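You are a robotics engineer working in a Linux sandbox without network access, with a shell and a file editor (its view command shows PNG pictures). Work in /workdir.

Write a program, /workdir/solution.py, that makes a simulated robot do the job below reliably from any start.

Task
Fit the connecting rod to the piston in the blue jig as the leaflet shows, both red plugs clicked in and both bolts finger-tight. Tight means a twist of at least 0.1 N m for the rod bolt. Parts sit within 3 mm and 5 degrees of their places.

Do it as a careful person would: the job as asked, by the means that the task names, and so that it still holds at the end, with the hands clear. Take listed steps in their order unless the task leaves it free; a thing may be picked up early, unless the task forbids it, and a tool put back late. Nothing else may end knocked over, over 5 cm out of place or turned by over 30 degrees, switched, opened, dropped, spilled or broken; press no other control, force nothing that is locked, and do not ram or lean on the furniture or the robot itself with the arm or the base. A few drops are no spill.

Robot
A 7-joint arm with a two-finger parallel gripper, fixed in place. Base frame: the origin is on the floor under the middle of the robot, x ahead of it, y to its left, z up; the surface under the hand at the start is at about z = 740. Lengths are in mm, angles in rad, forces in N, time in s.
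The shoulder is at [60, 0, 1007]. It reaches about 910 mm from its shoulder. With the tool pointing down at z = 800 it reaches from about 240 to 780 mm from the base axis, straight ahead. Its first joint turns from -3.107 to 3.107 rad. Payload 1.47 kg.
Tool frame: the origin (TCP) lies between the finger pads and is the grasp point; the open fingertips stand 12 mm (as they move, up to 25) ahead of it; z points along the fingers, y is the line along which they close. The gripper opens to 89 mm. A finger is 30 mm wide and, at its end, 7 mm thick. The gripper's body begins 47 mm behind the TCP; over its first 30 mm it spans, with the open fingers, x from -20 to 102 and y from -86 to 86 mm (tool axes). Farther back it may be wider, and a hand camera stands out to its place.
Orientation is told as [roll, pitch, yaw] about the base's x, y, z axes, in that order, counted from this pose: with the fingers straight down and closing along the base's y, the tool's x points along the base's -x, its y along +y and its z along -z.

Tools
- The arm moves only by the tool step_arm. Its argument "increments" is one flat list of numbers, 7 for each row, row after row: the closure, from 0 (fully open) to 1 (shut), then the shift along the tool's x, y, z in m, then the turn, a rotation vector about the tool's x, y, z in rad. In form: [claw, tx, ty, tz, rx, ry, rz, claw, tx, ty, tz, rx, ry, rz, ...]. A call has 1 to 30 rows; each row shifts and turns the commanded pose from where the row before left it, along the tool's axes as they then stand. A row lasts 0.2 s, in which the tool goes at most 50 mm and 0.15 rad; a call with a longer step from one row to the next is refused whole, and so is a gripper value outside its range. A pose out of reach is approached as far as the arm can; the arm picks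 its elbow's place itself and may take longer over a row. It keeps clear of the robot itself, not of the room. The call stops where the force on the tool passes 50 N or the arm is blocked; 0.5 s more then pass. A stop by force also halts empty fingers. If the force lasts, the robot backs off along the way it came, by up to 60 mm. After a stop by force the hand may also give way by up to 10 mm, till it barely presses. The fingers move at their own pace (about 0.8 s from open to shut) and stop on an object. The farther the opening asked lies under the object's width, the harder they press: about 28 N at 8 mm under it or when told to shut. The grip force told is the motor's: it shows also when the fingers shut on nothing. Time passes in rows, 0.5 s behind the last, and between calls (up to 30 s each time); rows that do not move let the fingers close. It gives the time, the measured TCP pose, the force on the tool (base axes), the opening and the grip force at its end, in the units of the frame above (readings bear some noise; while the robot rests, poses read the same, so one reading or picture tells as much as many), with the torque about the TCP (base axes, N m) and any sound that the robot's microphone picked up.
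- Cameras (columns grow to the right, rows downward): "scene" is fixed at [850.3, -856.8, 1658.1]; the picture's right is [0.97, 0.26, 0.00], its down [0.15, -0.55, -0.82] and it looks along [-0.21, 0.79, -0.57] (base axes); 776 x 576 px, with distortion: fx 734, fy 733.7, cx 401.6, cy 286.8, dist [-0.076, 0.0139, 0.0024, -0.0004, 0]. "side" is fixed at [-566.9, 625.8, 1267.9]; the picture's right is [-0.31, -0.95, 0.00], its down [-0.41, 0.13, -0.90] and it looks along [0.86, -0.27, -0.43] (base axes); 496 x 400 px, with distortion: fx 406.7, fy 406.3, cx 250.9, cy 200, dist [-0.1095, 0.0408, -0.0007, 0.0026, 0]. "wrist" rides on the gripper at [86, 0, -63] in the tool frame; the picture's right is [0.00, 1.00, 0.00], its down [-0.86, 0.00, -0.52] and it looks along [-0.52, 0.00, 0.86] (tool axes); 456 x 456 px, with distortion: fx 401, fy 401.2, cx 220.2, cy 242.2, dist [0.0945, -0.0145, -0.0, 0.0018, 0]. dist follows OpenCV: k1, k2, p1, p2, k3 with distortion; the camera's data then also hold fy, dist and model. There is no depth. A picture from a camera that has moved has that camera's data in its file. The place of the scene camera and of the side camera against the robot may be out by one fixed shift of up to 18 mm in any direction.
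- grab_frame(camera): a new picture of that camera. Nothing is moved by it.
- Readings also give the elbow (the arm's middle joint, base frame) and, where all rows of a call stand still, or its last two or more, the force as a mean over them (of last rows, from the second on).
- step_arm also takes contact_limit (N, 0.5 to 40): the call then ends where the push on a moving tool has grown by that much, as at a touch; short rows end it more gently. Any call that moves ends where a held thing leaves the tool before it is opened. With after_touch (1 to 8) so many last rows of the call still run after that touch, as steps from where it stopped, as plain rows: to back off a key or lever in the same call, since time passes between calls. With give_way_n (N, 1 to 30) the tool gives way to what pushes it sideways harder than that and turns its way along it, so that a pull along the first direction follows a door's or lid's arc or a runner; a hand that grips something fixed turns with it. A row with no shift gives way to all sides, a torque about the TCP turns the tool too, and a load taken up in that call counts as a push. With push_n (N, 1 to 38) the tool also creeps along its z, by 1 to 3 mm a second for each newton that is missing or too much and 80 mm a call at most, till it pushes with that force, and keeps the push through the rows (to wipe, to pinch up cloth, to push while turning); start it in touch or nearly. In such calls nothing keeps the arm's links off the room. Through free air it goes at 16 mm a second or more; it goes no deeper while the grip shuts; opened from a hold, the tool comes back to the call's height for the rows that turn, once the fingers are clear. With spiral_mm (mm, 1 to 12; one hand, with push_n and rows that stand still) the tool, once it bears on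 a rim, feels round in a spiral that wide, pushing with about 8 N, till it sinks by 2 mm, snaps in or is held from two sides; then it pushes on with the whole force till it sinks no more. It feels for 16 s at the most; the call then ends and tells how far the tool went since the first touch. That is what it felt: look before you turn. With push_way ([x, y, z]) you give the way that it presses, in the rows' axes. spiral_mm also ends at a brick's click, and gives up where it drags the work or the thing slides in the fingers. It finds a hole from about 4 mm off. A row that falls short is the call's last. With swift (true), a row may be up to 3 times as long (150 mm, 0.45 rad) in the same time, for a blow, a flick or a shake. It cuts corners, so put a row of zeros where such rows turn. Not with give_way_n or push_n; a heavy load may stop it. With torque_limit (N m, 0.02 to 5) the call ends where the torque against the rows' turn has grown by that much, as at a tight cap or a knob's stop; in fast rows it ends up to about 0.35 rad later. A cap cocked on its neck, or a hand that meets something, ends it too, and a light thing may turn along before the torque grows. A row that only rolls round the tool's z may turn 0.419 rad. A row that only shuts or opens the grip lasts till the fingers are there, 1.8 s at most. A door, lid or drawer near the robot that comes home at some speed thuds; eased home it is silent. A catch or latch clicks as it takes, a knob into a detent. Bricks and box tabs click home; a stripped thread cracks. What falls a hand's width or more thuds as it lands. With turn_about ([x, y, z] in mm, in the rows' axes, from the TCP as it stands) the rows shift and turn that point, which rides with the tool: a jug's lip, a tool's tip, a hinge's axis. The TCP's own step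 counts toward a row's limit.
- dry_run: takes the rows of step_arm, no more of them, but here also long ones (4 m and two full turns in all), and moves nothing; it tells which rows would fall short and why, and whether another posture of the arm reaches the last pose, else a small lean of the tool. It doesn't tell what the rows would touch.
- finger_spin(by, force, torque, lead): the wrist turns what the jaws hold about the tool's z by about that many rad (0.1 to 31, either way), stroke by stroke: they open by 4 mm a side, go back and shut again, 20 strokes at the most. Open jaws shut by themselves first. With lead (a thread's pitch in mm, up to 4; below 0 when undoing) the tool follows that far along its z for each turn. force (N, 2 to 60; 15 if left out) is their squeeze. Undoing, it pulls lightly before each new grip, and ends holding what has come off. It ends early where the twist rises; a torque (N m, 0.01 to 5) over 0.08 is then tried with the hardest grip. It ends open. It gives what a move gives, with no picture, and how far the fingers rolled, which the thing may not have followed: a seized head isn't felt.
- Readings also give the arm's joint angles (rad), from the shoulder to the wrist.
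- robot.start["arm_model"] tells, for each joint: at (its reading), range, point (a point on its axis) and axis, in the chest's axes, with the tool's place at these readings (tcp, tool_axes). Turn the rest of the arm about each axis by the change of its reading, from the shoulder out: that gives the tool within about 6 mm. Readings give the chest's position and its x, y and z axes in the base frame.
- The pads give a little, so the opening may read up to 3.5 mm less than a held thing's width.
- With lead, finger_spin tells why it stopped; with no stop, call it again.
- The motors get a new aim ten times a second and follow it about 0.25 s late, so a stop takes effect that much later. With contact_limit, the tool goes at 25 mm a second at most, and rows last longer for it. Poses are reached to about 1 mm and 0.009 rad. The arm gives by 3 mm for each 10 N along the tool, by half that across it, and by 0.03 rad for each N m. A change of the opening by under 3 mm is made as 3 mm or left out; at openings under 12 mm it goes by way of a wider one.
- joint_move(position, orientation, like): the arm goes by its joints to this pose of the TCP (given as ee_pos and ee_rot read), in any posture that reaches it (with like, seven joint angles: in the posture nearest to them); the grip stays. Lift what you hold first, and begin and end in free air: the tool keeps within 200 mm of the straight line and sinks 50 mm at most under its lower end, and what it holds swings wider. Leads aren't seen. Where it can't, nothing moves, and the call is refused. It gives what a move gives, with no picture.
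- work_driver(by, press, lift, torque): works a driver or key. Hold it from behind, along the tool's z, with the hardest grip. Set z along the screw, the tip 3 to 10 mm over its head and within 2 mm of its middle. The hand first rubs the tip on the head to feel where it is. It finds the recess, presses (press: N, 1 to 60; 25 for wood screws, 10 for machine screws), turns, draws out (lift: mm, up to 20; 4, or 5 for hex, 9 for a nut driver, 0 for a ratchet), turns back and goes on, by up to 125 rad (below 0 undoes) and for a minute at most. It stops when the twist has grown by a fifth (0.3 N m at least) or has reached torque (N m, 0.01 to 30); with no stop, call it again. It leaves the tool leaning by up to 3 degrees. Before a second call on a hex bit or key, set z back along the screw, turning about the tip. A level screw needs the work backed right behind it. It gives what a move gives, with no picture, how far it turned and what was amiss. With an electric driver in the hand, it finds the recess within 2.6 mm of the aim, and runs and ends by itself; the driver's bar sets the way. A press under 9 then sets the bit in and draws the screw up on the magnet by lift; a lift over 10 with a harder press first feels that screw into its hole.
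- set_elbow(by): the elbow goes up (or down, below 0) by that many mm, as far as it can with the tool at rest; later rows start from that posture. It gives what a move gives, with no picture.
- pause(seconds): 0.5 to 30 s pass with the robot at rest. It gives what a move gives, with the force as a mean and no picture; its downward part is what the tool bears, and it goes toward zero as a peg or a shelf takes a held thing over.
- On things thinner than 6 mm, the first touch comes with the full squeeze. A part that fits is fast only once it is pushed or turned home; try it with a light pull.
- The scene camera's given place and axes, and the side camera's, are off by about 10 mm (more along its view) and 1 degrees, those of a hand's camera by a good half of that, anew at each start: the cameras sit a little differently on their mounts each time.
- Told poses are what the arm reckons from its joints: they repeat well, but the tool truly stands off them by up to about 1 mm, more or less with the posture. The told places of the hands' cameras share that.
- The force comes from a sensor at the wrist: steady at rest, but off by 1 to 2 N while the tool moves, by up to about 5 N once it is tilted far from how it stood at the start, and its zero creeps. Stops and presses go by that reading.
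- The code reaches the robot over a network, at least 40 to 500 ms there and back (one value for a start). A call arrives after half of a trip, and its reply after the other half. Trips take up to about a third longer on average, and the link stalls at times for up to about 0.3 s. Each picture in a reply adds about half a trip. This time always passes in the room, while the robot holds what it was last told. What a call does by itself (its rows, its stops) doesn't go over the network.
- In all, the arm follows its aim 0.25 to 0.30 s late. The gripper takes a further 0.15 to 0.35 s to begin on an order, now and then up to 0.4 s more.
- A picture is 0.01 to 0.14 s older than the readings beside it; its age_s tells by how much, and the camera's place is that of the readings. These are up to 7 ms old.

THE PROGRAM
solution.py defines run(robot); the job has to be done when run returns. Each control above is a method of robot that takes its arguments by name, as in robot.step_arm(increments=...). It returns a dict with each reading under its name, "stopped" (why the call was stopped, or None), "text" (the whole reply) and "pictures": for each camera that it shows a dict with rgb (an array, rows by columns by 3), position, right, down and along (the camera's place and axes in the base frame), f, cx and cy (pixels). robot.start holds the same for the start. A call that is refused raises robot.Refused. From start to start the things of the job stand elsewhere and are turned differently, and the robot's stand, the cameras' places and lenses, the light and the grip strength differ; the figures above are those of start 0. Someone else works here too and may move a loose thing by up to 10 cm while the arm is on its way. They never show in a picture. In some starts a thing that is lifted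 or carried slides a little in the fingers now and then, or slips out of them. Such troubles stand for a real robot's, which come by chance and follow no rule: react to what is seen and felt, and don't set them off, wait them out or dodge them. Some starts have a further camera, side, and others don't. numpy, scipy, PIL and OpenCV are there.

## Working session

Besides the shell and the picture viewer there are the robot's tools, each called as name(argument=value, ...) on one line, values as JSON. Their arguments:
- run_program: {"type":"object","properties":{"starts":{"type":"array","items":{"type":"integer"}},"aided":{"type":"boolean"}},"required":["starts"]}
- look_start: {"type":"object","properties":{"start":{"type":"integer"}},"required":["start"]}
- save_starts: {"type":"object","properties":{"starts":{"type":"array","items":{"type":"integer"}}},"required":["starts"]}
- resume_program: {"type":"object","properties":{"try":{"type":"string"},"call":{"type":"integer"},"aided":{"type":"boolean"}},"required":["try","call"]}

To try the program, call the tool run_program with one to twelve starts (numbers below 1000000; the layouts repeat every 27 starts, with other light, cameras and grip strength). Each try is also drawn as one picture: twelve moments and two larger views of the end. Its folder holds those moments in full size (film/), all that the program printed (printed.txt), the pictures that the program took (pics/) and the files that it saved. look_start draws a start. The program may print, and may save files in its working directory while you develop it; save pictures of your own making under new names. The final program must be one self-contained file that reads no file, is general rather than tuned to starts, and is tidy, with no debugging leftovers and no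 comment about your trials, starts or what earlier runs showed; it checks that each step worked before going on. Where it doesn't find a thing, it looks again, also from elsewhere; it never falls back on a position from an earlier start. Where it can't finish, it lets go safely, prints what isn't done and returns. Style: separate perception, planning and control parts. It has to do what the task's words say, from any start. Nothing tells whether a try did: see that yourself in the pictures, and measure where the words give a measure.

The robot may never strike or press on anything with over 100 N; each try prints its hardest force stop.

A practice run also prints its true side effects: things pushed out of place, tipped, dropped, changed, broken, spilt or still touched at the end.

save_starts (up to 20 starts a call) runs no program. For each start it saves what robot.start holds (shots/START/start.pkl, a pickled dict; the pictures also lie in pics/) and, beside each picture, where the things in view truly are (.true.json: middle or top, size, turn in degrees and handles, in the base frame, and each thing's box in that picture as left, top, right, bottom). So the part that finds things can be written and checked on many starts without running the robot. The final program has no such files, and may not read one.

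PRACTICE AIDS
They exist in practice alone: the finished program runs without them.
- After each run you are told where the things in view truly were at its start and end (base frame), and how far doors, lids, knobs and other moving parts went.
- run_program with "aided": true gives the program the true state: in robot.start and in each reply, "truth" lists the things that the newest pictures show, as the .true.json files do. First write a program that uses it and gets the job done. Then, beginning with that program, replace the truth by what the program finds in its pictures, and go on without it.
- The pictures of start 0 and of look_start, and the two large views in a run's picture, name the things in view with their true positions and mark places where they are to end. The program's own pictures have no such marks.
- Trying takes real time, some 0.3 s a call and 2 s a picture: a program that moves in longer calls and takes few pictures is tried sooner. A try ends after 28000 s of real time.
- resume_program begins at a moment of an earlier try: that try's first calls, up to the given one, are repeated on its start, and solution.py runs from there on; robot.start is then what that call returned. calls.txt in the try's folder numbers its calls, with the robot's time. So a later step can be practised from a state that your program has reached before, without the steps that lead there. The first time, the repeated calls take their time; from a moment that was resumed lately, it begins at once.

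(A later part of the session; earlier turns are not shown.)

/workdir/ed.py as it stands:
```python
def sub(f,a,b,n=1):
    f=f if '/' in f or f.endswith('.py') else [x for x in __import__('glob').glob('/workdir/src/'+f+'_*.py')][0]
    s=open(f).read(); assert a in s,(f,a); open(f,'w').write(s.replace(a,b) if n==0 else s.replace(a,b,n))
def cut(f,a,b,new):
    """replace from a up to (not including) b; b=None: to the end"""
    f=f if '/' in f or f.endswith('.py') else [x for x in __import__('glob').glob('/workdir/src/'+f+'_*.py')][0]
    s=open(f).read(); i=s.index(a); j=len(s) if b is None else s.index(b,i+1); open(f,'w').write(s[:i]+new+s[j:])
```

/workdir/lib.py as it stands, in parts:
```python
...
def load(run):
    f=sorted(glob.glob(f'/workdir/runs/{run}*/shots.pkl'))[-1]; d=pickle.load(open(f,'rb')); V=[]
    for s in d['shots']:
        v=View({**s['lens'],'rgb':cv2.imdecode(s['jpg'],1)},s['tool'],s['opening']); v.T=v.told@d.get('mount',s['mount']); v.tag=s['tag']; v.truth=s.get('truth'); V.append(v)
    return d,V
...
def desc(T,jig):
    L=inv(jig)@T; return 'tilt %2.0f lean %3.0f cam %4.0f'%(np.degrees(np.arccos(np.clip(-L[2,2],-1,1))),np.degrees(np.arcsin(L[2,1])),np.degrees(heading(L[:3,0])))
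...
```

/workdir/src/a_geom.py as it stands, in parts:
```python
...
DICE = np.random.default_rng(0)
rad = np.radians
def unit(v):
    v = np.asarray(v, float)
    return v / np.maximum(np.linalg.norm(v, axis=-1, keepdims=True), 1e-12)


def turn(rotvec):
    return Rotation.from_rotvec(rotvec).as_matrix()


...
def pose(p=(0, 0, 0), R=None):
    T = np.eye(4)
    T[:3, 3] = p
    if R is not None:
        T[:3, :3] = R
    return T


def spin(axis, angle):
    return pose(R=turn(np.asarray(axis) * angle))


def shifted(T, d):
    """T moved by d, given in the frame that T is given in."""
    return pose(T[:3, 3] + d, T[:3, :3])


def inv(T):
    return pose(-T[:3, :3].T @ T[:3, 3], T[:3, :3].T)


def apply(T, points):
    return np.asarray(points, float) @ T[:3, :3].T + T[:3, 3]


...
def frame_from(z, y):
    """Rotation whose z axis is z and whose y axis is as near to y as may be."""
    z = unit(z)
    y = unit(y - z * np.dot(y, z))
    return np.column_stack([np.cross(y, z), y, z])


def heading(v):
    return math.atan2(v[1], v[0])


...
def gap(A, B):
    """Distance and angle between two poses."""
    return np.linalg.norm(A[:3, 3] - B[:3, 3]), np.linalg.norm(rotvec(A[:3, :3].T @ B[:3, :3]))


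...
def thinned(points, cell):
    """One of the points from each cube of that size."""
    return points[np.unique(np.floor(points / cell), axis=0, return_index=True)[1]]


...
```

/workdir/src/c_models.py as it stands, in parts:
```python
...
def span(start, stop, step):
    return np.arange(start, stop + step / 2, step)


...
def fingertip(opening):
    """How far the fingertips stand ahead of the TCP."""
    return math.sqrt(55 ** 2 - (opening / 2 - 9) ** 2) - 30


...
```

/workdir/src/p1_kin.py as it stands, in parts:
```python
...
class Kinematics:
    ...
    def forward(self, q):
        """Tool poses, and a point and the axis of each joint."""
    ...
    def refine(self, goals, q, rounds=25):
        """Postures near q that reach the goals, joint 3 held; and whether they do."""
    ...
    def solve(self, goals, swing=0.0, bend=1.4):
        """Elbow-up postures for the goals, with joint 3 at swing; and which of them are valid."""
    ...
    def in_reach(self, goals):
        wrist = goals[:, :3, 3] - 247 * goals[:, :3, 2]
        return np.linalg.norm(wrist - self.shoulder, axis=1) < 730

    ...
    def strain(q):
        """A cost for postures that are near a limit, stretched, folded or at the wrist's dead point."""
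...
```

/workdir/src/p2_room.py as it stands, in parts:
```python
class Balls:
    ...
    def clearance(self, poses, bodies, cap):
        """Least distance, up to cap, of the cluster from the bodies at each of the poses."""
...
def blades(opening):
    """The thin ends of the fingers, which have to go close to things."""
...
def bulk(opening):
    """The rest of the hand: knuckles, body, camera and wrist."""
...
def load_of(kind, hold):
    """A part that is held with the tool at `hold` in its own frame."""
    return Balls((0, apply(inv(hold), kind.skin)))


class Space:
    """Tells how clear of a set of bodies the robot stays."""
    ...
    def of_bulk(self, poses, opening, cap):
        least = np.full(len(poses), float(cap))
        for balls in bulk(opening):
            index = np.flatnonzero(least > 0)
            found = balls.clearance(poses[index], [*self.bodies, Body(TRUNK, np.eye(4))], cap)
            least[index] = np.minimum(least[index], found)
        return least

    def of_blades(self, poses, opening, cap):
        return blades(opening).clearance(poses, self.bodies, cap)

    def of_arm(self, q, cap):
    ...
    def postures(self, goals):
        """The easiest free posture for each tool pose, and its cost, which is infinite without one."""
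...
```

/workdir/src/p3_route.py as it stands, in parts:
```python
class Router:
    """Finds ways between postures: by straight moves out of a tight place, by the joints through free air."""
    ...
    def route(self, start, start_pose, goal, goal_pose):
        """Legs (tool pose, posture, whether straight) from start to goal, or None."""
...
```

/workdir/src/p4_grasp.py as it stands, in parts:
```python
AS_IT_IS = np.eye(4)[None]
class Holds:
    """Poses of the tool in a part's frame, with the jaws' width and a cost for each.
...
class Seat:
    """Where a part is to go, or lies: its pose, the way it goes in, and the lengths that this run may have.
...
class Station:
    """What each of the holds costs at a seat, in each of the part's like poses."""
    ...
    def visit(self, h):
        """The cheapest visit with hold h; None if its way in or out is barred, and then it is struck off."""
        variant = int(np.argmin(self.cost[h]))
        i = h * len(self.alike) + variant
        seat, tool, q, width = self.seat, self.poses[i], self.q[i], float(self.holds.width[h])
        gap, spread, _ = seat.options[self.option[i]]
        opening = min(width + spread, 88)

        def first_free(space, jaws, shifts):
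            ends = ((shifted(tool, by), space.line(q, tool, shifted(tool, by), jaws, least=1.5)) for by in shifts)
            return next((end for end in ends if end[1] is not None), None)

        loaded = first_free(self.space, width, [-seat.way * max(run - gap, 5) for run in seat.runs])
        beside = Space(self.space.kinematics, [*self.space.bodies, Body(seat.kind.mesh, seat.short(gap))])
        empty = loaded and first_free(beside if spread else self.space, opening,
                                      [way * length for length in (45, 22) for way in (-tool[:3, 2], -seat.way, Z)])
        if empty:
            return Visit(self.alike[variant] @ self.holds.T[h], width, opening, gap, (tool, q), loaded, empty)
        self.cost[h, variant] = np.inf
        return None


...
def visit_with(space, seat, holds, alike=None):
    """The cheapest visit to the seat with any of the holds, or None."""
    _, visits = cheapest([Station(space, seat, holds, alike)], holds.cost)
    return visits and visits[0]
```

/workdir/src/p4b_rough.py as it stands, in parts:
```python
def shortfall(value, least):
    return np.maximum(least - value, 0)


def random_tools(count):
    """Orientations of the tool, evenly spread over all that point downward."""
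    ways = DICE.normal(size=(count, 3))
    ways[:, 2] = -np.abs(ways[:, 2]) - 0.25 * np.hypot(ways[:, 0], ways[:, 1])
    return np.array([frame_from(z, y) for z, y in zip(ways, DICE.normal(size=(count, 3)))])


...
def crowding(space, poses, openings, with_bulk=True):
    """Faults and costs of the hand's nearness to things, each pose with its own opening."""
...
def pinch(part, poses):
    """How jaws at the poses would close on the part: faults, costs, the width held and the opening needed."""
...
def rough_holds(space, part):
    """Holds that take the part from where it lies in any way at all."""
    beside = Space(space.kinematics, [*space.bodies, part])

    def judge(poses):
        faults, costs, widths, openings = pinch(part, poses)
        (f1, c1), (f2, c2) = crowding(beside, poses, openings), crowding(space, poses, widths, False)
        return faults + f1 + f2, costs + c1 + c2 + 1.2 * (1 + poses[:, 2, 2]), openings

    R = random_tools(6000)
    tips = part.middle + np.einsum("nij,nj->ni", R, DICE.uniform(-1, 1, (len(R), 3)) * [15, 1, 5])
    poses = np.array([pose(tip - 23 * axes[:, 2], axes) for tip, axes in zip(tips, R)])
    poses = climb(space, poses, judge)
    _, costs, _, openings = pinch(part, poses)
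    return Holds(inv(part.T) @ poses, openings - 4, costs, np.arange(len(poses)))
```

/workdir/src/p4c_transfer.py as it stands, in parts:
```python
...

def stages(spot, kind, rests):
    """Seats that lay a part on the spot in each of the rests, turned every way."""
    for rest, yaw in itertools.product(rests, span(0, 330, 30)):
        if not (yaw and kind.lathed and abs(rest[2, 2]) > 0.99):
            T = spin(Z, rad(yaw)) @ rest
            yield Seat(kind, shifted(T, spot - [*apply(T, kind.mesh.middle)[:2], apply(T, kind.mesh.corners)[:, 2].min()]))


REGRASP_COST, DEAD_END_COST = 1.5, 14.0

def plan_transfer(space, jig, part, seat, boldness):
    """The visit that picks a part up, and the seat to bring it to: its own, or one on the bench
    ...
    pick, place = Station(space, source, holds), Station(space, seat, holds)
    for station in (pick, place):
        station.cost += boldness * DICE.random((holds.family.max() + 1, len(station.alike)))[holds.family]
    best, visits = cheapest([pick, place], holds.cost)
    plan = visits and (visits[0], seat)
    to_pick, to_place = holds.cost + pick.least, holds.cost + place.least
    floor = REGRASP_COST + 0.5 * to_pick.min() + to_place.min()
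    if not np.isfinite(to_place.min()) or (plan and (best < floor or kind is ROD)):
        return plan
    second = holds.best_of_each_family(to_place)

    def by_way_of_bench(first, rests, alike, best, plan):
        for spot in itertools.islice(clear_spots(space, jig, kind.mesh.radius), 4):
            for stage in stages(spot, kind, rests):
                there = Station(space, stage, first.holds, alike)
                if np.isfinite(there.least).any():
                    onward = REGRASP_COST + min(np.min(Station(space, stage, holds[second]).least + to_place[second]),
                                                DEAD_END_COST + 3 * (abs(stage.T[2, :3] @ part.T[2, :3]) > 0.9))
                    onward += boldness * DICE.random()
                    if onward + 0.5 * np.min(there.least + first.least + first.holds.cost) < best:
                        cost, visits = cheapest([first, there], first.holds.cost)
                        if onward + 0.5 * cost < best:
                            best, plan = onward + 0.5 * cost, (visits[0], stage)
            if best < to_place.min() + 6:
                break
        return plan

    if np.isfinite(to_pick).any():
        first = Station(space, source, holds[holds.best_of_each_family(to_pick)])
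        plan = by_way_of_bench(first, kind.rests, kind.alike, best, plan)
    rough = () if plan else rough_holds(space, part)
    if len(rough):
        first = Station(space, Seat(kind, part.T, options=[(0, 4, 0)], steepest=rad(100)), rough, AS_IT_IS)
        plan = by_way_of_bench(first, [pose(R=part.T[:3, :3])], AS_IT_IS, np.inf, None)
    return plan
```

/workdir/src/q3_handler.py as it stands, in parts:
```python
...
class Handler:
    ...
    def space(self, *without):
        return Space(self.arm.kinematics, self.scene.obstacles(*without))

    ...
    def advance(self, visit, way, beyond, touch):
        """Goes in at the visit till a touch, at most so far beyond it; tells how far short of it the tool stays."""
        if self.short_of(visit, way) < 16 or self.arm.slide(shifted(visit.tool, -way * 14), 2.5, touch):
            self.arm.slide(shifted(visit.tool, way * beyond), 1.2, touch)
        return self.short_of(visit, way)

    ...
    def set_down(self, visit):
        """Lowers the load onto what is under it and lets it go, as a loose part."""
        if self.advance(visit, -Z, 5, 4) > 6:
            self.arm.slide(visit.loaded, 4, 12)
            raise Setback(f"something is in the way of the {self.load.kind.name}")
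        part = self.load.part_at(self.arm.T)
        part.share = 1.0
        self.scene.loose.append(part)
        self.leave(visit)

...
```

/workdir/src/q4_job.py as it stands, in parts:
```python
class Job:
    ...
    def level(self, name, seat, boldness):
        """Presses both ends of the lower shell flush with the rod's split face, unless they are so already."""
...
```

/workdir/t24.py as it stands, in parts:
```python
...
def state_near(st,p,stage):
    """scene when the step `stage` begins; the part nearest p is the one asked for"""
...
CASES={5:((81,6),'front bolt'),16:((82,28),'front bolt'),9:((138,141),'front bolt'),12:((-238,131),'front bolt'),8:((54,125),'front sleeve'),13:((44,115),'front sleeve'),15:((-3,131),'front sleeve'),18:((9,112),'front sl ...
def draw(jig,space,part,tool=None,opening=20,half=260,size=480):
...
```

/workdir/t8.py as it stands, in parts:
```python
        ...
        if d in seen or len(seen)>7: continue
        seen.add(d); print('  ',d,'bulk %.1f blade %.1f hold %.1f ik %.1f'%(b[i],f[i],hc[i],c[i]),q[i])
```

View /workdir/v/a.png

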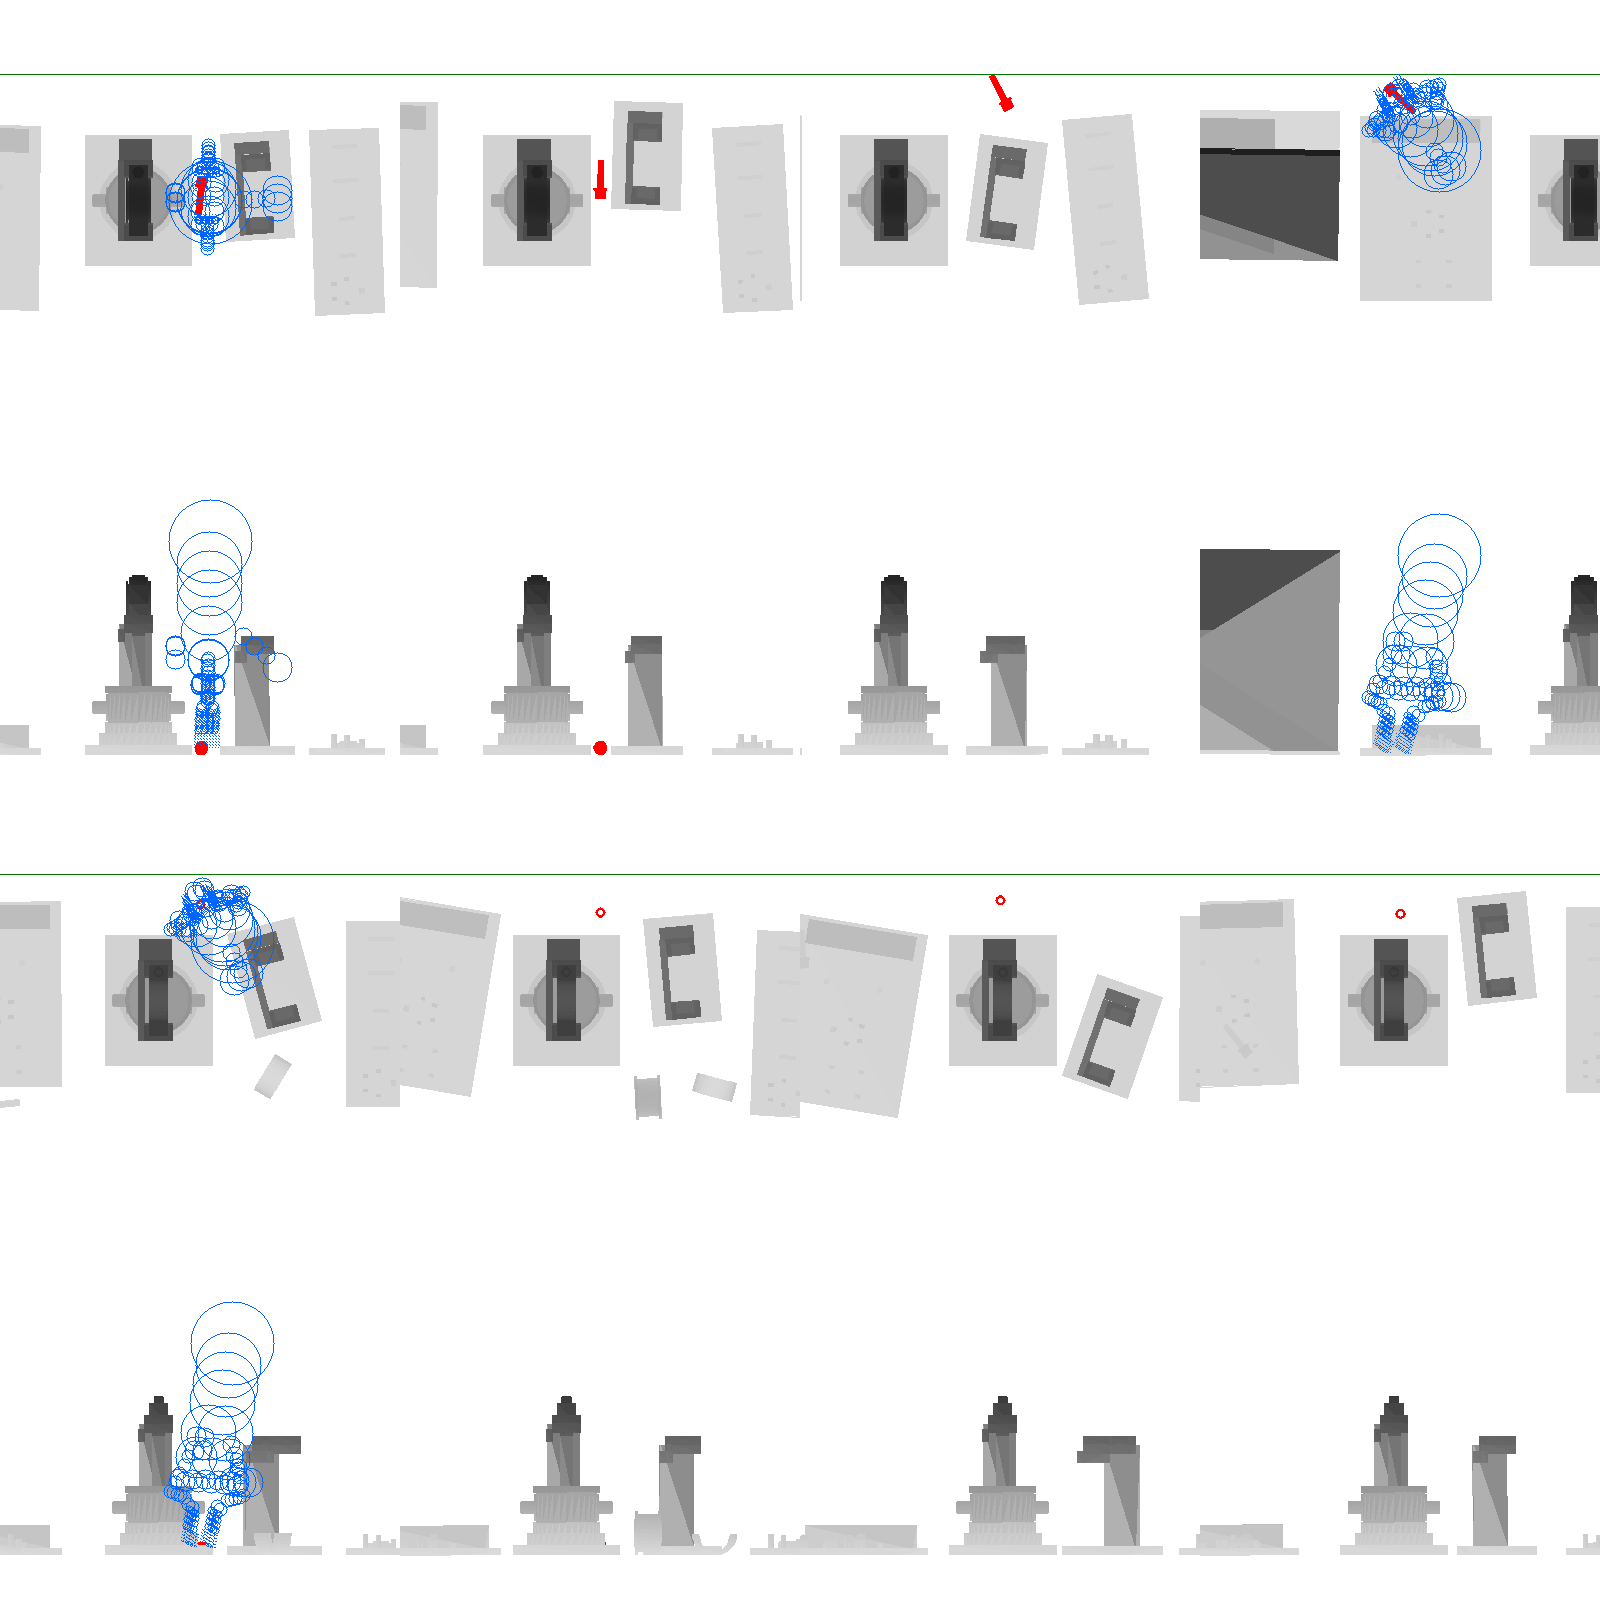

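```bash
cd /workdir && export OMP_NUM_THREADS=1 OPENBLAS_NUM_THREADS=1; cat > t25.py <<'E'
__name__='x'; exec(open('/workdir/t24.py').read())
for st in (8,13,15,18):
    p,stage=CASES[st]; jig,space,part,seat=state_near(st,np.array(p),stage); print('layout',st)
    for tilt in(15,30,45,60,75):
        row=[]
        for b in range(0,-181,-15):   # bearing of the hand as seen from the part
            best=None
            for lean in(-30,0,30):
              for side in(1,-1):
                z=jig[:3,:3]@(-np.sin(rad(tilt))*level(rad(b))-np.cos(rad(tilt))*Z); R=frame_from(z,side*np.cross(z,Z))@turn(Z*rad(lean))
                T=pose(part.middle+R[:,2]*(3-fingertip(16)),R); low=apply(T,blades(16.).centres)[:,2].min()-jig[2,3]; T=shifted(T,Z*(1.5-low))
                c=min(space.of_bulk(T[None],16.,20)[0],99); q,cost=space.postures(T[None]); s=(np.isfinite(cost[0]) and c>0,c)
                if best is None or s>best[0]: best=(s,'%3.0f%s'%(c,'*' if np.isfinite(cost[0]) else ' '))
            row.append(best[1])
        print('  tilt',tilt,' '.join(row))
E
python t25.py
```

```text
layout 8
  tilt 15 -15*  -3*  -7*  -1*  -0*  -0*  -7   -2   -0   -8   -7   -3  -15 
  tilt 30 -15  -12   -4  -30   -2   -2*  -2  -10  -12   -2   -4   -3  -15 
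  tilt 45 -15  -10  -39   -2   -8   -1  -10  -20   -8   -1  -11  -12  -15*
  tilt 60 -15   -8  -33  -13  -13   -5* -14  -19  -12   -6*  -6  -18* -15 
  tilt 75 -15   -5   -2  -12  -12  -10  -18  -18  -14  -14   -9  -18* -15 
layout 13
  tilt 15  -5*  -2*  -3*  -3   -1* -10   -4  -12  -25  -26   -8   -6   -5 
  tilt 30  -5   -1  -24*  -8*  -1   -8  -13   -7   -6   -4   -4  -15   -9 
  tilt 45  -5  -34   -0   -2   -4  -12  -16  -21   -8   -2*  -8  -15  -16*
  tilt 60 -12  -34   -9  -12   -5  -15  -15  -17  -12   -9*  -9* -18* -14*
  tilt 75 -11   -2  -14  -13   -6  -13* -14  -19  -11  -15  -15* -20  -13 
layout 15
  tilt 15 -21   -8  -11   -6   -2  -11   -0  -12   -2   -7  -11   -9  -21 
  tilt 30 -21   -5*  -6  -10* -10*  -7   -2   -7  -10* -10*  -6*  -5* -21 
  tilt 45 -21   -9*  -1  -16  -17   -9   -6   -9  -16* -17*  -1*  -9* -21 
  tilt 60 -21   -2   -8  -12  -20  -13   -7  -11  -20* -13   -8*  -3* -21 
  tilt 75 -21   -2   -2  -11  -22  -18  -14  -16  -22* -12*  -4*  -2* -21 
layout 18
  tilt 15  -3*  -4*  -6   -7   -2  -14   -2   -2   -3   -5   -9  -11   -8 
  tilt 30  -3   -1   -4  -10  -20  -15   -8   -8  -11  -18  -20  -10   -3 
  tilt 45  -3   -1   -3  -10  -20  -15   -9  -10  -13  -17  -12*  -5   -3 
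  tilt 60  -3  -10   -4  -11  -20* -22* -17  -15  -20  -21* -15*  -5   -3 
  tilt 75  -3* -15   -6   -8  -18  -23  -21  -14  -22  -22* -13   -5   -3 
```

```bash
cd /workdir && export OMP_NUM_THREADS=1 OPENBLAS_NUM_THREADS=1; cat > t26.py <<'E'
__name__='x'; exec(open('/workdir/t24.py').read())
def search(space,part,n=30000,rounds=70,pop=400):
    kin=space.kinematics; beside=Space(kin,[*space.bodies,part])
    def judge(poses):
        faults,costs,widths,openings=pinch(part,poses)
        (f1,c1),(f2,c2)=crowding(beside,poses,openings),crowding(space,poses,widths,False)
        return faults+f1+f2,costs+c1+c2,openings
    R=random_tools(n); tips=part.middle+np.einsum('nij,nj->ni',R,DICE.uniform(-1,1,(n,3))*[15,38,5]*np.where(DICE.random((n,1))<.5,[1,0,1],1))
    P=np.tile(np.eye(4),(n,1,1)); P[:,:3,:3]=R; P[:,:3,3]=tips-20*R[:,:,2]
    P=P[kin.in_reach(P)]; P=P[np.argsort(np.concatenate([judge(x)[0] for x in np.array_split(P,10)]))[:1500]]
    q,ok=kin.solve(P)
    def rate(P,q,ok):
        f,c,_=judge(P); beyond=shortfall(q,kin.low+kin.ABOVE_LOW+.05)+shortfall(-q,kin.BELOW_HIGH+.05-kin.high); room=space.of_arm(q,15)
        f=f+.3*shortfall(room,4)+30*beyond.sum(1)+50*~ok; return f,3*(f>0)+f+.3*c
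    f,s=rate(P,q,ok)
    for keep,size in zip(np.geomspace(pop,30,rounds).astype(int),np.geomspace(1,.15,rounds)):
        b=np.argsort(s)[:keep]; P,q,f,s=P[b],q[b],f[b],s[b]; m=1200//keep; par=np.repeat(np.arange(len(b)),m)
        st=DICE.normal(size=(len(par),6))*size*DICE.uniform(.2,1.3,(len(par),1)); T=P[par]
        T[:,:3,3]+=20*T[:,:3,2]+st[:,:3]*[4,4,1.5]; T[:,:3,:3]=turn(.13*st[:,3:])@T[:,:3,:3]; T[:,:3,3]-=20*T[:,:3,2]
        tq,ok=kin.refine(T,q[par],8); tf,ts=rate(T,tq,ok); ch=np.argmin(ts.reshape(len(b),-1),1)+np.arange(len(b))*m; bt=ts[ch]<s
        for o,nw in((P,T),(q,tq),(f,tf),(s,ts)): o[bt]=nw[ch[bt]]
    o=np.argsort(s); return P[o],f[o],judge(P[o])[2]
for st in map(int,sys.argv[1:]):
    p,stage=CASES[st]; jig,space,part,seat=state_near(st,np.array(p),stage); t=time.time(); P,f,op=search(space,part)
    print('layout',st,part.kind.name,'free',(f==0).sum(),'%.0fs'%(time.time()-t)); seen=[]
    for T,ff,o in zip(P,f,op):
        if all(gap(T,U)[1]>.35 for U in seen) and len(seen)<4:
            seen.append(T); print('   fault %.1f op %d'%(ff,o),desc(T,jig),'bulk %.1f'%space.of_bulk(T[None],float(o),10)[0],'part at',apply(inv(T),part.middle).round(),flush=True)
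E
(python t26.py 5 16 9 12 > v/d1.txt & python t26.py 8 13 15 18 > v/d2.txt; wait); cat v/d1.txt v/d2.txt
```

```text
layout 5 bolt free 30 40s
   fault 0.0 op 52 tilt  2 lean  -2 cam   -2 bulk 2.8 part at [-8.  3. 26.]
layout 16 bolt free 9 46s
   fault 0.0 op 36 tilt 54 lean  -5 cam -176 bulk 2.5 part at [-19.  11.  20.]
   fault 0.0 op 76 tilt 56 lean  20 cam  172 bulk 9.1 part at [-11. -13.  33.]
   fault 0.0 op 80 tilt 51 lean -19 cam  -15 bulk 2.6 part at [ 8. 13. 33.]
   fault 0.0 op 88 tilt 45 lean -44 cam  -16 bulk 3.2 part at [-18.  20.  37.]
layout 9 bolt free 30 22s
   fault 0.0 op 24 tilt 31 lean  22 cam  -75 bulk 2.9 part at [-8. -2. 35.]
   fault 0.0 op 76 tilt 47 lean  42 cam  -89 bulk 6.8 part at [ -7. -28.  36.]
   fault 0.0 op 76 tilt 40 lean  39 cam -108 bulk 6.3 part at [ -6. -20.  34.]
layout 12 bolt free 24 22s
   fault 0.0 op 24 tilt 21 lean  -0 cam  -59 bulk 4.6 part at [12. -4. 21.]
   fault 0.0 op 76 tilt 46 lean  -1 cam   99 bulk 3.8 part at [-22.  35.  13.]
layout 8 sleeve free 16 25s
   fault 0.0 op 20 tilt  8 lean   5 cam  -79 bulk 2.6 part at [-9. -0. 28.]
layout 13 sleeve free 3 27s
   fault 0.0 op 36 tilt 10 lean   5 cam  -78 bulk 2.8 part at [ 3.  9. 28.]
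layout 15 sleeve free 0 26s
   fault 1.1 op 24 tilt 52 lean  46 cam -113 bulk 2.9 part at [-17.  -6.  30.]
   fault 1.2 op 28 tilt 54 lean -47 cam  -67 bulk 3.3 part at [-18.   7.  29.]
   fault 1.6 op 20 tilt 41 lean -28 cam -100 bulk 2.2 part at [15.  1. 26.]
   fault 1.7 op 20 tilt 41 lean  27 cam  -78 bulk 1.7 part at [15. -1. 26.]
layout 18 sleeve free 0 30s
   fault 3.5 op 28 tilt 20 lean  16 cam  -69 bulk -3.4 part at [ 7.  3. 28.]
   fault 3.3 op 76 tilt  7 lean   7 cam -100 bulk -1.9 part at [-2. 29. 30.]
```

```bash
cd /workdir && python - <<'E'
import json
t=json.load(open('shots/18/pics/000_scene.true.json'))
print([k for k in t]); 
for x in t['things']: print(x['name'],{k:v for k,v in x.items() if k not in('name','box','centre')})
E
ls runs/033_start2; tail -c 600 runs/033_start2/printed.txt
```

```text
['time_s', 'things']
connecting rod {'size': [24.0, 91.0, 154.0], 'yaw': -39.0, 'tilt': 0, 'foot_top_z': [754.0, 908.0]}
rod bearing cap {'size': [24.0, 91.0, 34.0], 'yaw': -102.0, 'tilt': 0, 'foot_top_z': [740.0, 774.0]}
bare piston {'size': [86.0, 86.0, 76.0], 'yaw': -45.0, 'tilt': 0, 'foot_top_z': [752.0, 828.0]}
gudgeon pin {'size': [64.0, 27.0, 27.0], 'yaw': -12.0, 'tilt': 0, 'foot_top_z': [740.0, 767.0]}
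bearing shell {'size': [24.0, 53.0, 26.0], 'yaw': -26.0, 'tilt': 21, 'foot_top_z': [740.0, 773.0]}
bearing shell {'size': [24.0, 53.0, 26.0], 'yaw': -27.0, 'tilt': 180, 'foot_top_z': [740.0, 766.0]}
yellow transit core {'size': [32.0, 56.0, 56.0], 'yaw': 159.0, 'tilt': 0, 'foot_top_z': [740.0, 796.0]}
dowel sleeve {'size': [12.0, 11.0, 16.0], 'yaw': 166.0, 'tilt': 0, 'foot_top_z': [740.0, 756.0]}
dowel sleeve {'size': [12.0, 11.0, 16.0], 'yaw': -125.0, 'tilt': 0, 'foot_top_z': [748.0, 764.0]}
red pin plug {'size': [32.0, 32.0, 46.0], 'yaw': 130.0, 'tilt': 90, 'foot_top_z': [751.0, 783.0]}
red pin plug {'size': [32.0, 32.0, 46.0], 'yaw': 128.0, 'tilt': 90, 'foot_top_z': [751.0, 783.0]}
rod bolt {'size': [17.0, 17.0, 49.0], 'yaw': -125.0, 'tilt': 70, 'foot_top_z': [734.0, 769.0]}
rod bolt {'size': [17.0, 17.0, 49.0], 'yaw': 26.0, 'tilt': 83, 'foot_top_z': [742.0, 767.0]}
narrow parts board {'size': [90.0, 240.0, 26.0], 'yaw': -45.0, 'tilt': 0, 'foot_top_z': [740.0, 766.0]}
calls.txt
film
film.png
log.txt
pics
printed.txt
shots.pkl
solution.py
state_122.pkl
state_162.pkl
state_198.pkl
state_230.pkl
state_260.pkl
state_301.pkl
state_377.pkl
state_412.pkl
state_477.pkl
state_515.pkl
state_554.pkl
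state_616.pkl
state_90.pkl
rear bolt: it sits 2.8 mm and 8 degrees off
All parts are fitted.
```

```bash
cd /workdir && export OMP_NUM_THREADS=1 OPENBLAS_NUM_THREADS=1; cat > src/p4b_rough.py <<'E'
def shortfall(value, least):
    return np.maximum(least - value, 0)


def random_tools(point, scatter, count=24000):
    """Tool poses that point downward in any way, with the fingertips about the point."""
    ways = DICE.normal(size=(count, 3))
    ways[:, 2] = -np.abs(ways[:, 2]) - 0.25 * np.hypot(ways[:, 0], ways[:, 1])
    z, y = unit(ways), unit(np.cross(ways, DICE.normal(size=(count, 3))))
    poses = np.tile(np.eye(4), (count, 1, 1))
    poses[:, :3, :3] = np.stack([np.cross(y, z), y, z], 2)
    offsets = DICE.uniform(-1, 1, (count, 3)) * scatter * np.where(DICE.random((count, 1)) < 0.5, [1, 0, 1], 1)
    poses[:, :3, 3] = point + np.einsum("nij,nj->ni", poses[:, :3, :3], offsets - 20 * Z)
    return poses


def climb(space, poses, judge, rounds=60):
    """Tool poses without a fault, found by bettering the given ones at random; judge gives faults and costs."""
    kinematics = space.kinematics

    def rate(poses, q, reached):
        faults, costs = judge(poses)
        beyond = shortfall(q, kinematics.low + kinematics.ABOVE_LOW + 0.05) + shortfall(
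            -q, kinematics.BELOW_HIGH + 0.05 - kinematics.high)
        room = space.of_arm(q, 15)
        faults = faults + 0.3 * shortfall(room, 4) + 30 * beyond.sum(1) + 50 * ~reached
        return faults, 3 * (faults > 0) + faults + 0.3 * (costs + kinematics.strain(q) + 0.03 * (15 - room))

    poses = poses[kinematics.in_reach(poses)]
    if len(poses) < 100:
        return poses[:0]
    poses = poses[np.argsort(np.concatenate([judge(some)[0] for some in np.array_split(poses, 10)]))[:1500]]
    q, reached = kinematics.solve(poses)
    faults, scores = rate(poses, q, reached)
    for keep, size in zip(np.geomspace(400, 50, rounds).astype(int), np.geomspace(1, 0.15, rounds)):
        best, brood = np.argsort(scores)[:keep], 1200 // keep
        poses, q, faults, scores = poses[best], q[best], faults[best], scores[best]
        parents = np.repeat(np.arange(len(best)), brood)
        steps = DICE.normal(size=(len(parents), 6)) * size * DICE.uniform(0.2, 1.3, (len(parents), 1))
        tried = poses[parents]
        tried[:, :3, 3] += 20 * tried[:, :3, 2] + steps[:, :3] * [4, 4, 1.5]
        tried[:, :3, :3] = turn(0.13 * steps[:, 3:]) @ tried[:, :3, :3]
        tried[:, :3, 3] -= 20 * tried[:, :3, 2]
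        tried_q, reached = kinematics.refine(tried, q[parents], 8)
        tried_faults, tried_scores = rate(tried, tried_q, reached)
        child = np.argmin(tried_scores.reshape(-1, brood), axis=1) + np.arange(len(best)) * brood
        better = tried_scores[child] < scores
        for old, new in ((poses, tried), (q, tried_q), (faults, tried_faults), (scores, tried_scores)):
            old[better] = new[child[better]]
    return poses[faults == 0]


def crowding(space, poses, openings, with_bulk=True):
    """Faults and costs of the hand's nearness to things, each pose with its own opening."""
    faults, costs = np.zeros(len(poses)), np.zeros(len(poses))
    for opening in np.unique(openings):
        index = np.flatnonzero(openings == opening)
        room = space.of_blades(poses[index], float(opening), 2.5)
        faults[index] += shortfall(room, 0.7)
        costs[index] += 0.4 * (2.5 - room)
        for balls in bulk(float(opening)) if with_bulk else ():
            room = balls.clearance(poses[index], space.bodies, 8)
            faults[index] += 0.5 * shortfall(room, 2.6)
            costs[index] += 0.03 * (8 - room) ** 2
    return faults, costs


def pinch(space, part, poses):
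    """How jaws at the poses would close on the part: faults, costs, the width held and the opening needed."""
    points = apply(part.T, thinned(part.mesh.points, part.mesh.radius / 14)).astype(np.float32)
    axes, origins = poses[:, :3, :3].astype(np.float32), poses[:, None, :3, 3].astype(np.float32)
    x, y, z = np.moveaxis((points - origins) @ axes, 2, 0)
    tips = np.array([fingertip(min(2 * half + 4, 88)) for half in np.abs(y).max(1)], np.float32)[:, None]
    inside = np.minimum(np.minimum(15 - np.abs(x), tips - z), z - tips + 40)
    faults, ends, middles, spreads = np.zeros(len(poses)), [], [], 0
    for side in (y, -y):
        firm = side - np.maximum(2.5 - inside, 0)
        outmost = firm.max(1, keepdims=True)
        ends.append(np.max(side - 10 * np.maximum(-1.5 - inside, 0), axis=1))
        faults += shortfall(outmost[:, 0], ends[-1] - 0.3) + shortfall(inside.max(1), 3.5)
        weights = np.exp((firm - outmost) / 0.5)
        weights /= weights.sum(1, keepdims=True)
        middles.append(np.stack([np.sum(weights * x, 1), np.sum(weights * z, 1)], 1))
        spreads += np.sqrt(np.sum(weights * ((x - middles[-1][:, :1]) ** 2 + (z - middles[-1][:, 1:]) ** 2), 1))
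    width, opening = np.clip(ends[0] + ends[1], 1, 88), 2 * np.maximum(*ends) + 4
    skew = np.maximum(np.linalg.norm(middles[0] - middles[1], axis=1) - 0.7 * spreads, 0) / width
    middle = np.einsum("ni,nij->nj", part.middle - poses[:, :3, 3], poses[:, :3, :3])
    lever = np.linalg.norm(middle[:, ::2] - (middles[0] + middles[1]) / 2, axis=1)
    centred = np.tile(shifted(part.T, 2 * Z), (len(poses), 1, 1))
    centred[:, :3, 3] += poses[:, :3, 1] * (ends[1] - ends[0])[:, None] / 2
    faults += shortfall(load_of(part.kind, np.eye(4)).clearance(centred, space.bodies, 1), -1)
    faults += shortfall(5, centred[:, 2, 3] - part.T[2, 3]) + 10 * shortfall(0.7, skew)
    faults += 0.3 * shortfall(86, opening) + 0.3 * shortfall(width, 5)
    costs = 2.5 * skew + 8 * shortfall(0.3, skew) + 0.03 * lever + 0.04 * np.abs(ends[0] - ends[1]) + 0.15 * shortfall(spreads, 6)
    return faults, costs, 4 * np.floor(width / 4), np.clip(4 * np.ceil(opening / 4), 12, 88)


def rough_holds(space, part):
    """Holds that take the part from where it lies in any way at all."""
    beside = Space(space.kinematics, [*space.bodies, part])

    def judge(poses):
        faults, costs, widths, openings = pinch(space, part, poses)
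        (f1, c1), (f2, c2) = crowding(beside, poses, openings), crowding(space, poses, widths, False)
        return faults + f1 + f2, costs + c1 + c2 + 1.2 * (1 + poses[:, 2, 2])

    poses = climb(space, random_tools(part.middle, [15, 38, 5]), judge)
    if not len(poses):
        return ()
    _, costs, _, openings = pinch(space, part, poses)
    return Holds(inv(part.T) @ poses, openings - 4, costs, np.arange(len(poses)))


E
python - <<'E'
from ed import *
sub('p4','for length in (45, 22) for way','for length in (45, 22, 9) for way')
cut('p4c','def stages(','REGRASP_COST,','''def stages(spot, kind, rests, all_round):
    """Seats that lay a part on the spot in each of the rests, turned every way that matters."""
    for rest, yaw in itertools.product(rests, span(0, 330, 30)):
        if all_round or not (yaw and kind.lathed and abs(rest[2, 2]) > 0.99):
            T = spin(Z, rad(yaw)) @ rest
            yield shifted(T, spot - [*apply(T, kind.mesh.middle)[:2], apply(T, kind.mesh.corners)[:, 2].min()])


''')
sub('p4c','def by_way_of_bench(first, rests, alike, best, plan):','def by_way_of_bench(first, rests, alike, best, plan, **manner):')
sub('p4c','''            for stage in stages(spot, kind, rests):
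                there = Station(space, stage, first.holds, alike)
''','''            for T in stages(spot, kind, rests, alike is AS_IT_IS):
                stage = Seat(kind, T, **manner)
                there = Station(space, stage, first.holds, alike)
''')
sub('p4c','Station(space, stage, holds[second]).least','Station(space, Seat(kind, T), holds[second]).least')
cut('p4c','        first = Station(space, Seat(kind, part.T, options','    return plan\n\n\n' if False else None,'''        source = Seat(kind, part.T, runs=(45, 14, 5), options=[(0, 4, 0)], steepest=rad(100))
        plan = by_way_of_bench(Station(space, source, rough, AS_IT_IS), [pose(R=part.T[:3, :3])], AS_IT_IS, np.inf, None,
                               options=[(0, 4, 0), (3, 4, 1), (7, 4, 2)], steepest=rad(100))
    return plan


''')
sub('q3','if self.advance(visit, -Z, 5, 4) > 6:','if self.advance(visit, -Z, 5, 4) > 13:')
E
cat > t27.py <<'E'
__name__='x'; exec(open('/workdir/t24.py').read())
def rs(r): return ''.join('L' if l[2] else 'J' for l in r) if r else 'NOROUTE'
for st in map(int,sys.argv[1:]):
  p,stage=CASES[st]; jig,space,part,seat=state_near(st,np.array(p),stage); K=space.kinematics
  q0=np.array([heading(jig[:3,3]),-.3,0,1.95,0,np.pi+.3-1.95,0]); T0=K.forward(q0)[0][0]
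  for rep in range(3):
    t=time.time(); plan=plan_transfer(space,jig,part,seat,0); t1=time.time()-t
    if not plan: print(st,'NO PLAN %.0fs'%t1,flush=True); continue
    v,s=plan; w=visit_with(space,s,Holds(v.hold,v.width),AS_IT_IS); t=time.time()
    r0=Router(Space(K,[*space.bodies,part]),v.opening,None).route(q0,T0,v.empty_q,v.empty)
    wd=pinch(space,part,v.tool[None]); r=Router(space,float(wd[2][0]),load_of(part.kind,v.hold)).route(v.loaded_q,v.loaded,w.loaded_q,w.loaded)
    print(st,desc(v.tool,jig),'op',v.opening,'cost %.1f'%wd[1][0],'part',apply(inv(v.tool),part.middle).round(),'bulk %.1f'%space.of_bulk(v.tool[None],float(v.opening),10)[0],'out %.0f %.0f'%(gap(v.tool,v.empty)[0],gap(v.tool,v.loaded)[0]),rs(r0),rs(r),'%.0fs %.0fs'%(t1,time.time()-t),flush=True)
E
(python t27.py 5 16 9 12 > v/d1.txt 2>&1 & python t27.py 8 13 15 18 > v/d2.txt 2>&1; wait); cat v/d1.txt v/d2.txt
```

```text
5 tilt  2 lean  -1 cam    4 op 56.0 cost 0.9 part [-10.   1.  25.] bulk 4.7 out 9 5 JLL LLLJ 42s 4s
5 tilt  2 lean  -1 cam    3 op 56.0 cost 0.9 part [-9.  1. 25.] bulk 4.8 out 9 14 JLLL LLJ 41s 3s
5 tilt  2 lean  -2 cam    3 op 56.0 cost 0.8 part [-9.  1. 25.] bulk 4.4 out 9 5 JLL LLJ 41s 4s
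16 NO PLAN 46s
16 NO PLAN 44s
16 NO PLAN 45s
9 NO PLAN 22s
9 NO PLAN 21s
9 NO PLAN 20s
12 tilt 19 lean   0 cam  -58 op 24.0 cost 0.9 part [12. -4. 20.] bulk 2.8 out 45 45 JL LJL 22s 1s
12 tilt 19 lean   0 cam  -58 op 24.0 cost 0.8 part [11. -3. 20.] bulk 3.0 out 45 45 JL LJL 22s 1s
12 tilt 27 lean  -1 cam  -96 op 48.0 cost 5.0 part [13. -3. 22.] bulk 7.8 out 45 45 JL LJJ 25s 1s
8 tilt  9 lean   5 cam  -74 op 20.0 cost 0.5 part [-8. -1. 27.] bulk 2.6 out 9 5 JLL LLJL 34s 3s
8 NO PLAN 40s
8 tilt  8 lean   5 cam  -75 op 20.0 cost 0.4 part [-10.  -1.  25.] bulk 2.7 out 45 45 JL LJL 33s 2s
13 tilt  8 lean   5 cam  -76 op 40.0 cost 1.0 part [-3. 10. 23.] bulk 2.7 out 45 45 JLL LLJ 36s 2s
13 tilt 10 lean   6 cam  -78 op 40.0 cost 1.2 part [ 2.  9. 26.] bulk 2.9 out 45 45 JL LJ 36s 2s
13 tilt 15 lean   6 cam  -74 op 36.0 cost 1.4 part [13.  8. 29.] bulk 3.0 out 45 45 JLL LLJ 34s 2s
15 NO PLAN 31s
15 NO PLAN 31s
15 NO PLAN 30s
18 NO PLAN 30s
18 NO PLAN 30s
18 NO PLAN 30s
```

```bash
cd /workdir && export OMP_NUM_THREADS=1 OPENBLAS_NUM_THREADS=1; cat > t28.py <<'E'
__name__='x'; exec(open('/workdir/t24.py').read())
src=open('src/p4b_rough.py').read().replace('return poses[faults == 0]','G.update(P=poses,f=faults,s=scores,q=q); return poses[faults == 0]'); G={}; exec(src); ims=[]
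for st in map(int,sys.argv[2:]):
    p,stage=CASES[st]; jig,space,part,seat=state_near(st,np.array(p),stage); r=rough_holds(space,part); seen=[]; print('layout',st,len(r))
    for i in np.argsort(G['s']):
        T=G['P'][i]
        if all(gap(T,U)[1]>.3 for U in seen) and len(seen)<2:
            seen.append(T); f,c,w,o=(x[0] for x in pinch(space,part,T[None])); o=float(o)
            print('  fault %.1f pinch %.1f cost %.1f op %d'%(G['f'][i],f,c,o),desc(T,jig),'bulk',[round(float(b.clearance(T[None],space.bodies,9)[0]),1) for b in bulk(o)],'blades %.1f %.1f'%(space.of_blades(T[None],o,3)[0],blades(o).clearance(T[None],[part],3)[0]),'arm %.0f'%space.of_arm(G['q'][i][None],20)[0],'part at',apply(inv(T),part.middle).round(),flush=True)
            ims.append(draw(jig,space,part,T,o,half=230,size=380))
cv2.imwrite('v/%s.png'%sys.argv[1],np.hstack(ims))
E
(python t28.py b1 16 9 > v/d1.txt 2>&1 & python t28.py b2 15 18 > v/d2.txt 2>&1; wait); cat v/d1.txt v/d2.txt; python -c "
import cv2,numpy as np
a,b=cv2.imread('v/b1.png'),cv2.imread('v/b2.png'); w=max(a.shape[1],b.shape[1]); cv2.imwrite('v/a.png',np.vstack([np.pad(x,((0,0),(0,w-x.shape[1]),(0,0))) for x in(a,b)]))"
```

```text
layout 16 0
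  fault 1.0 pinch 0.5 cost 2.2 op 56 tilt  7 lean   3 cam    9 bulk [9.0, 4.4, 2.6, 9.0] blades 2.7 3.0 arm 5 part at [-11.  -1.  27.]
  fault 0.9 pinch 0.2 cost 1.2 op 40 tilt 55 lean  -4 cam  179 bulk [2.7, 2.5, 1.4, 9.0] blades 1.0 1.5 arm 15 part at [-19.   9.  19.]
layout 9 0
  fault 0.2 pinch 0.2 cost 1.1 op 24 tilt 35 lean  21 cam  -74 bulk [9.0, 3.4, 9.0, 9.0] blades 0.7 2.2 arm 10 part at [ 4. -2. 32.]
  fault 0.8 pinch 0.2 cost 1.5 op 28 tilt 14 lean  13 cam  -70 bulk [9.0, 1.4, 9.0, 5.1] blades 1.2 2.2 arm 18 part at [-34.  -2.  28.]
layout 15 0
  fault 2.3 pinch 1.8 cost 0.6 op 20 tilt 40 lean -27 cam -102 bulk [6.8, 1.5, 5.3, 9.0] blades 1.3 2.2 arm 19 part at [14.  1. 27.]
  fault 2.1 pinch 1.7 cost 0.5 op 20 tilt 40 lean  25 cam  -77 bulk [6.4, 1.7, 2.8, 9.0] blades 0.8 2.5 arm 12 part at [15. -1. 26.]
layout 18 0
  fault 3.6 pinch 0.6 cost 0.7 op 24 tilt 21 lean  16 cam  -70 bulk [5.5, -3.5, 9.0, 9.0] blades 3.0 2.9 arm 10 part at [11.  2. 28.]
  fault 4.9 pinch 0.6 cost 1.6 op 44 tilt 14 lean  14 cam -115 bulk [9.0, -1.0, -2.5, 9.0] blades 1.3 3.0 arm 8 part at [12. 12. 27.]
```

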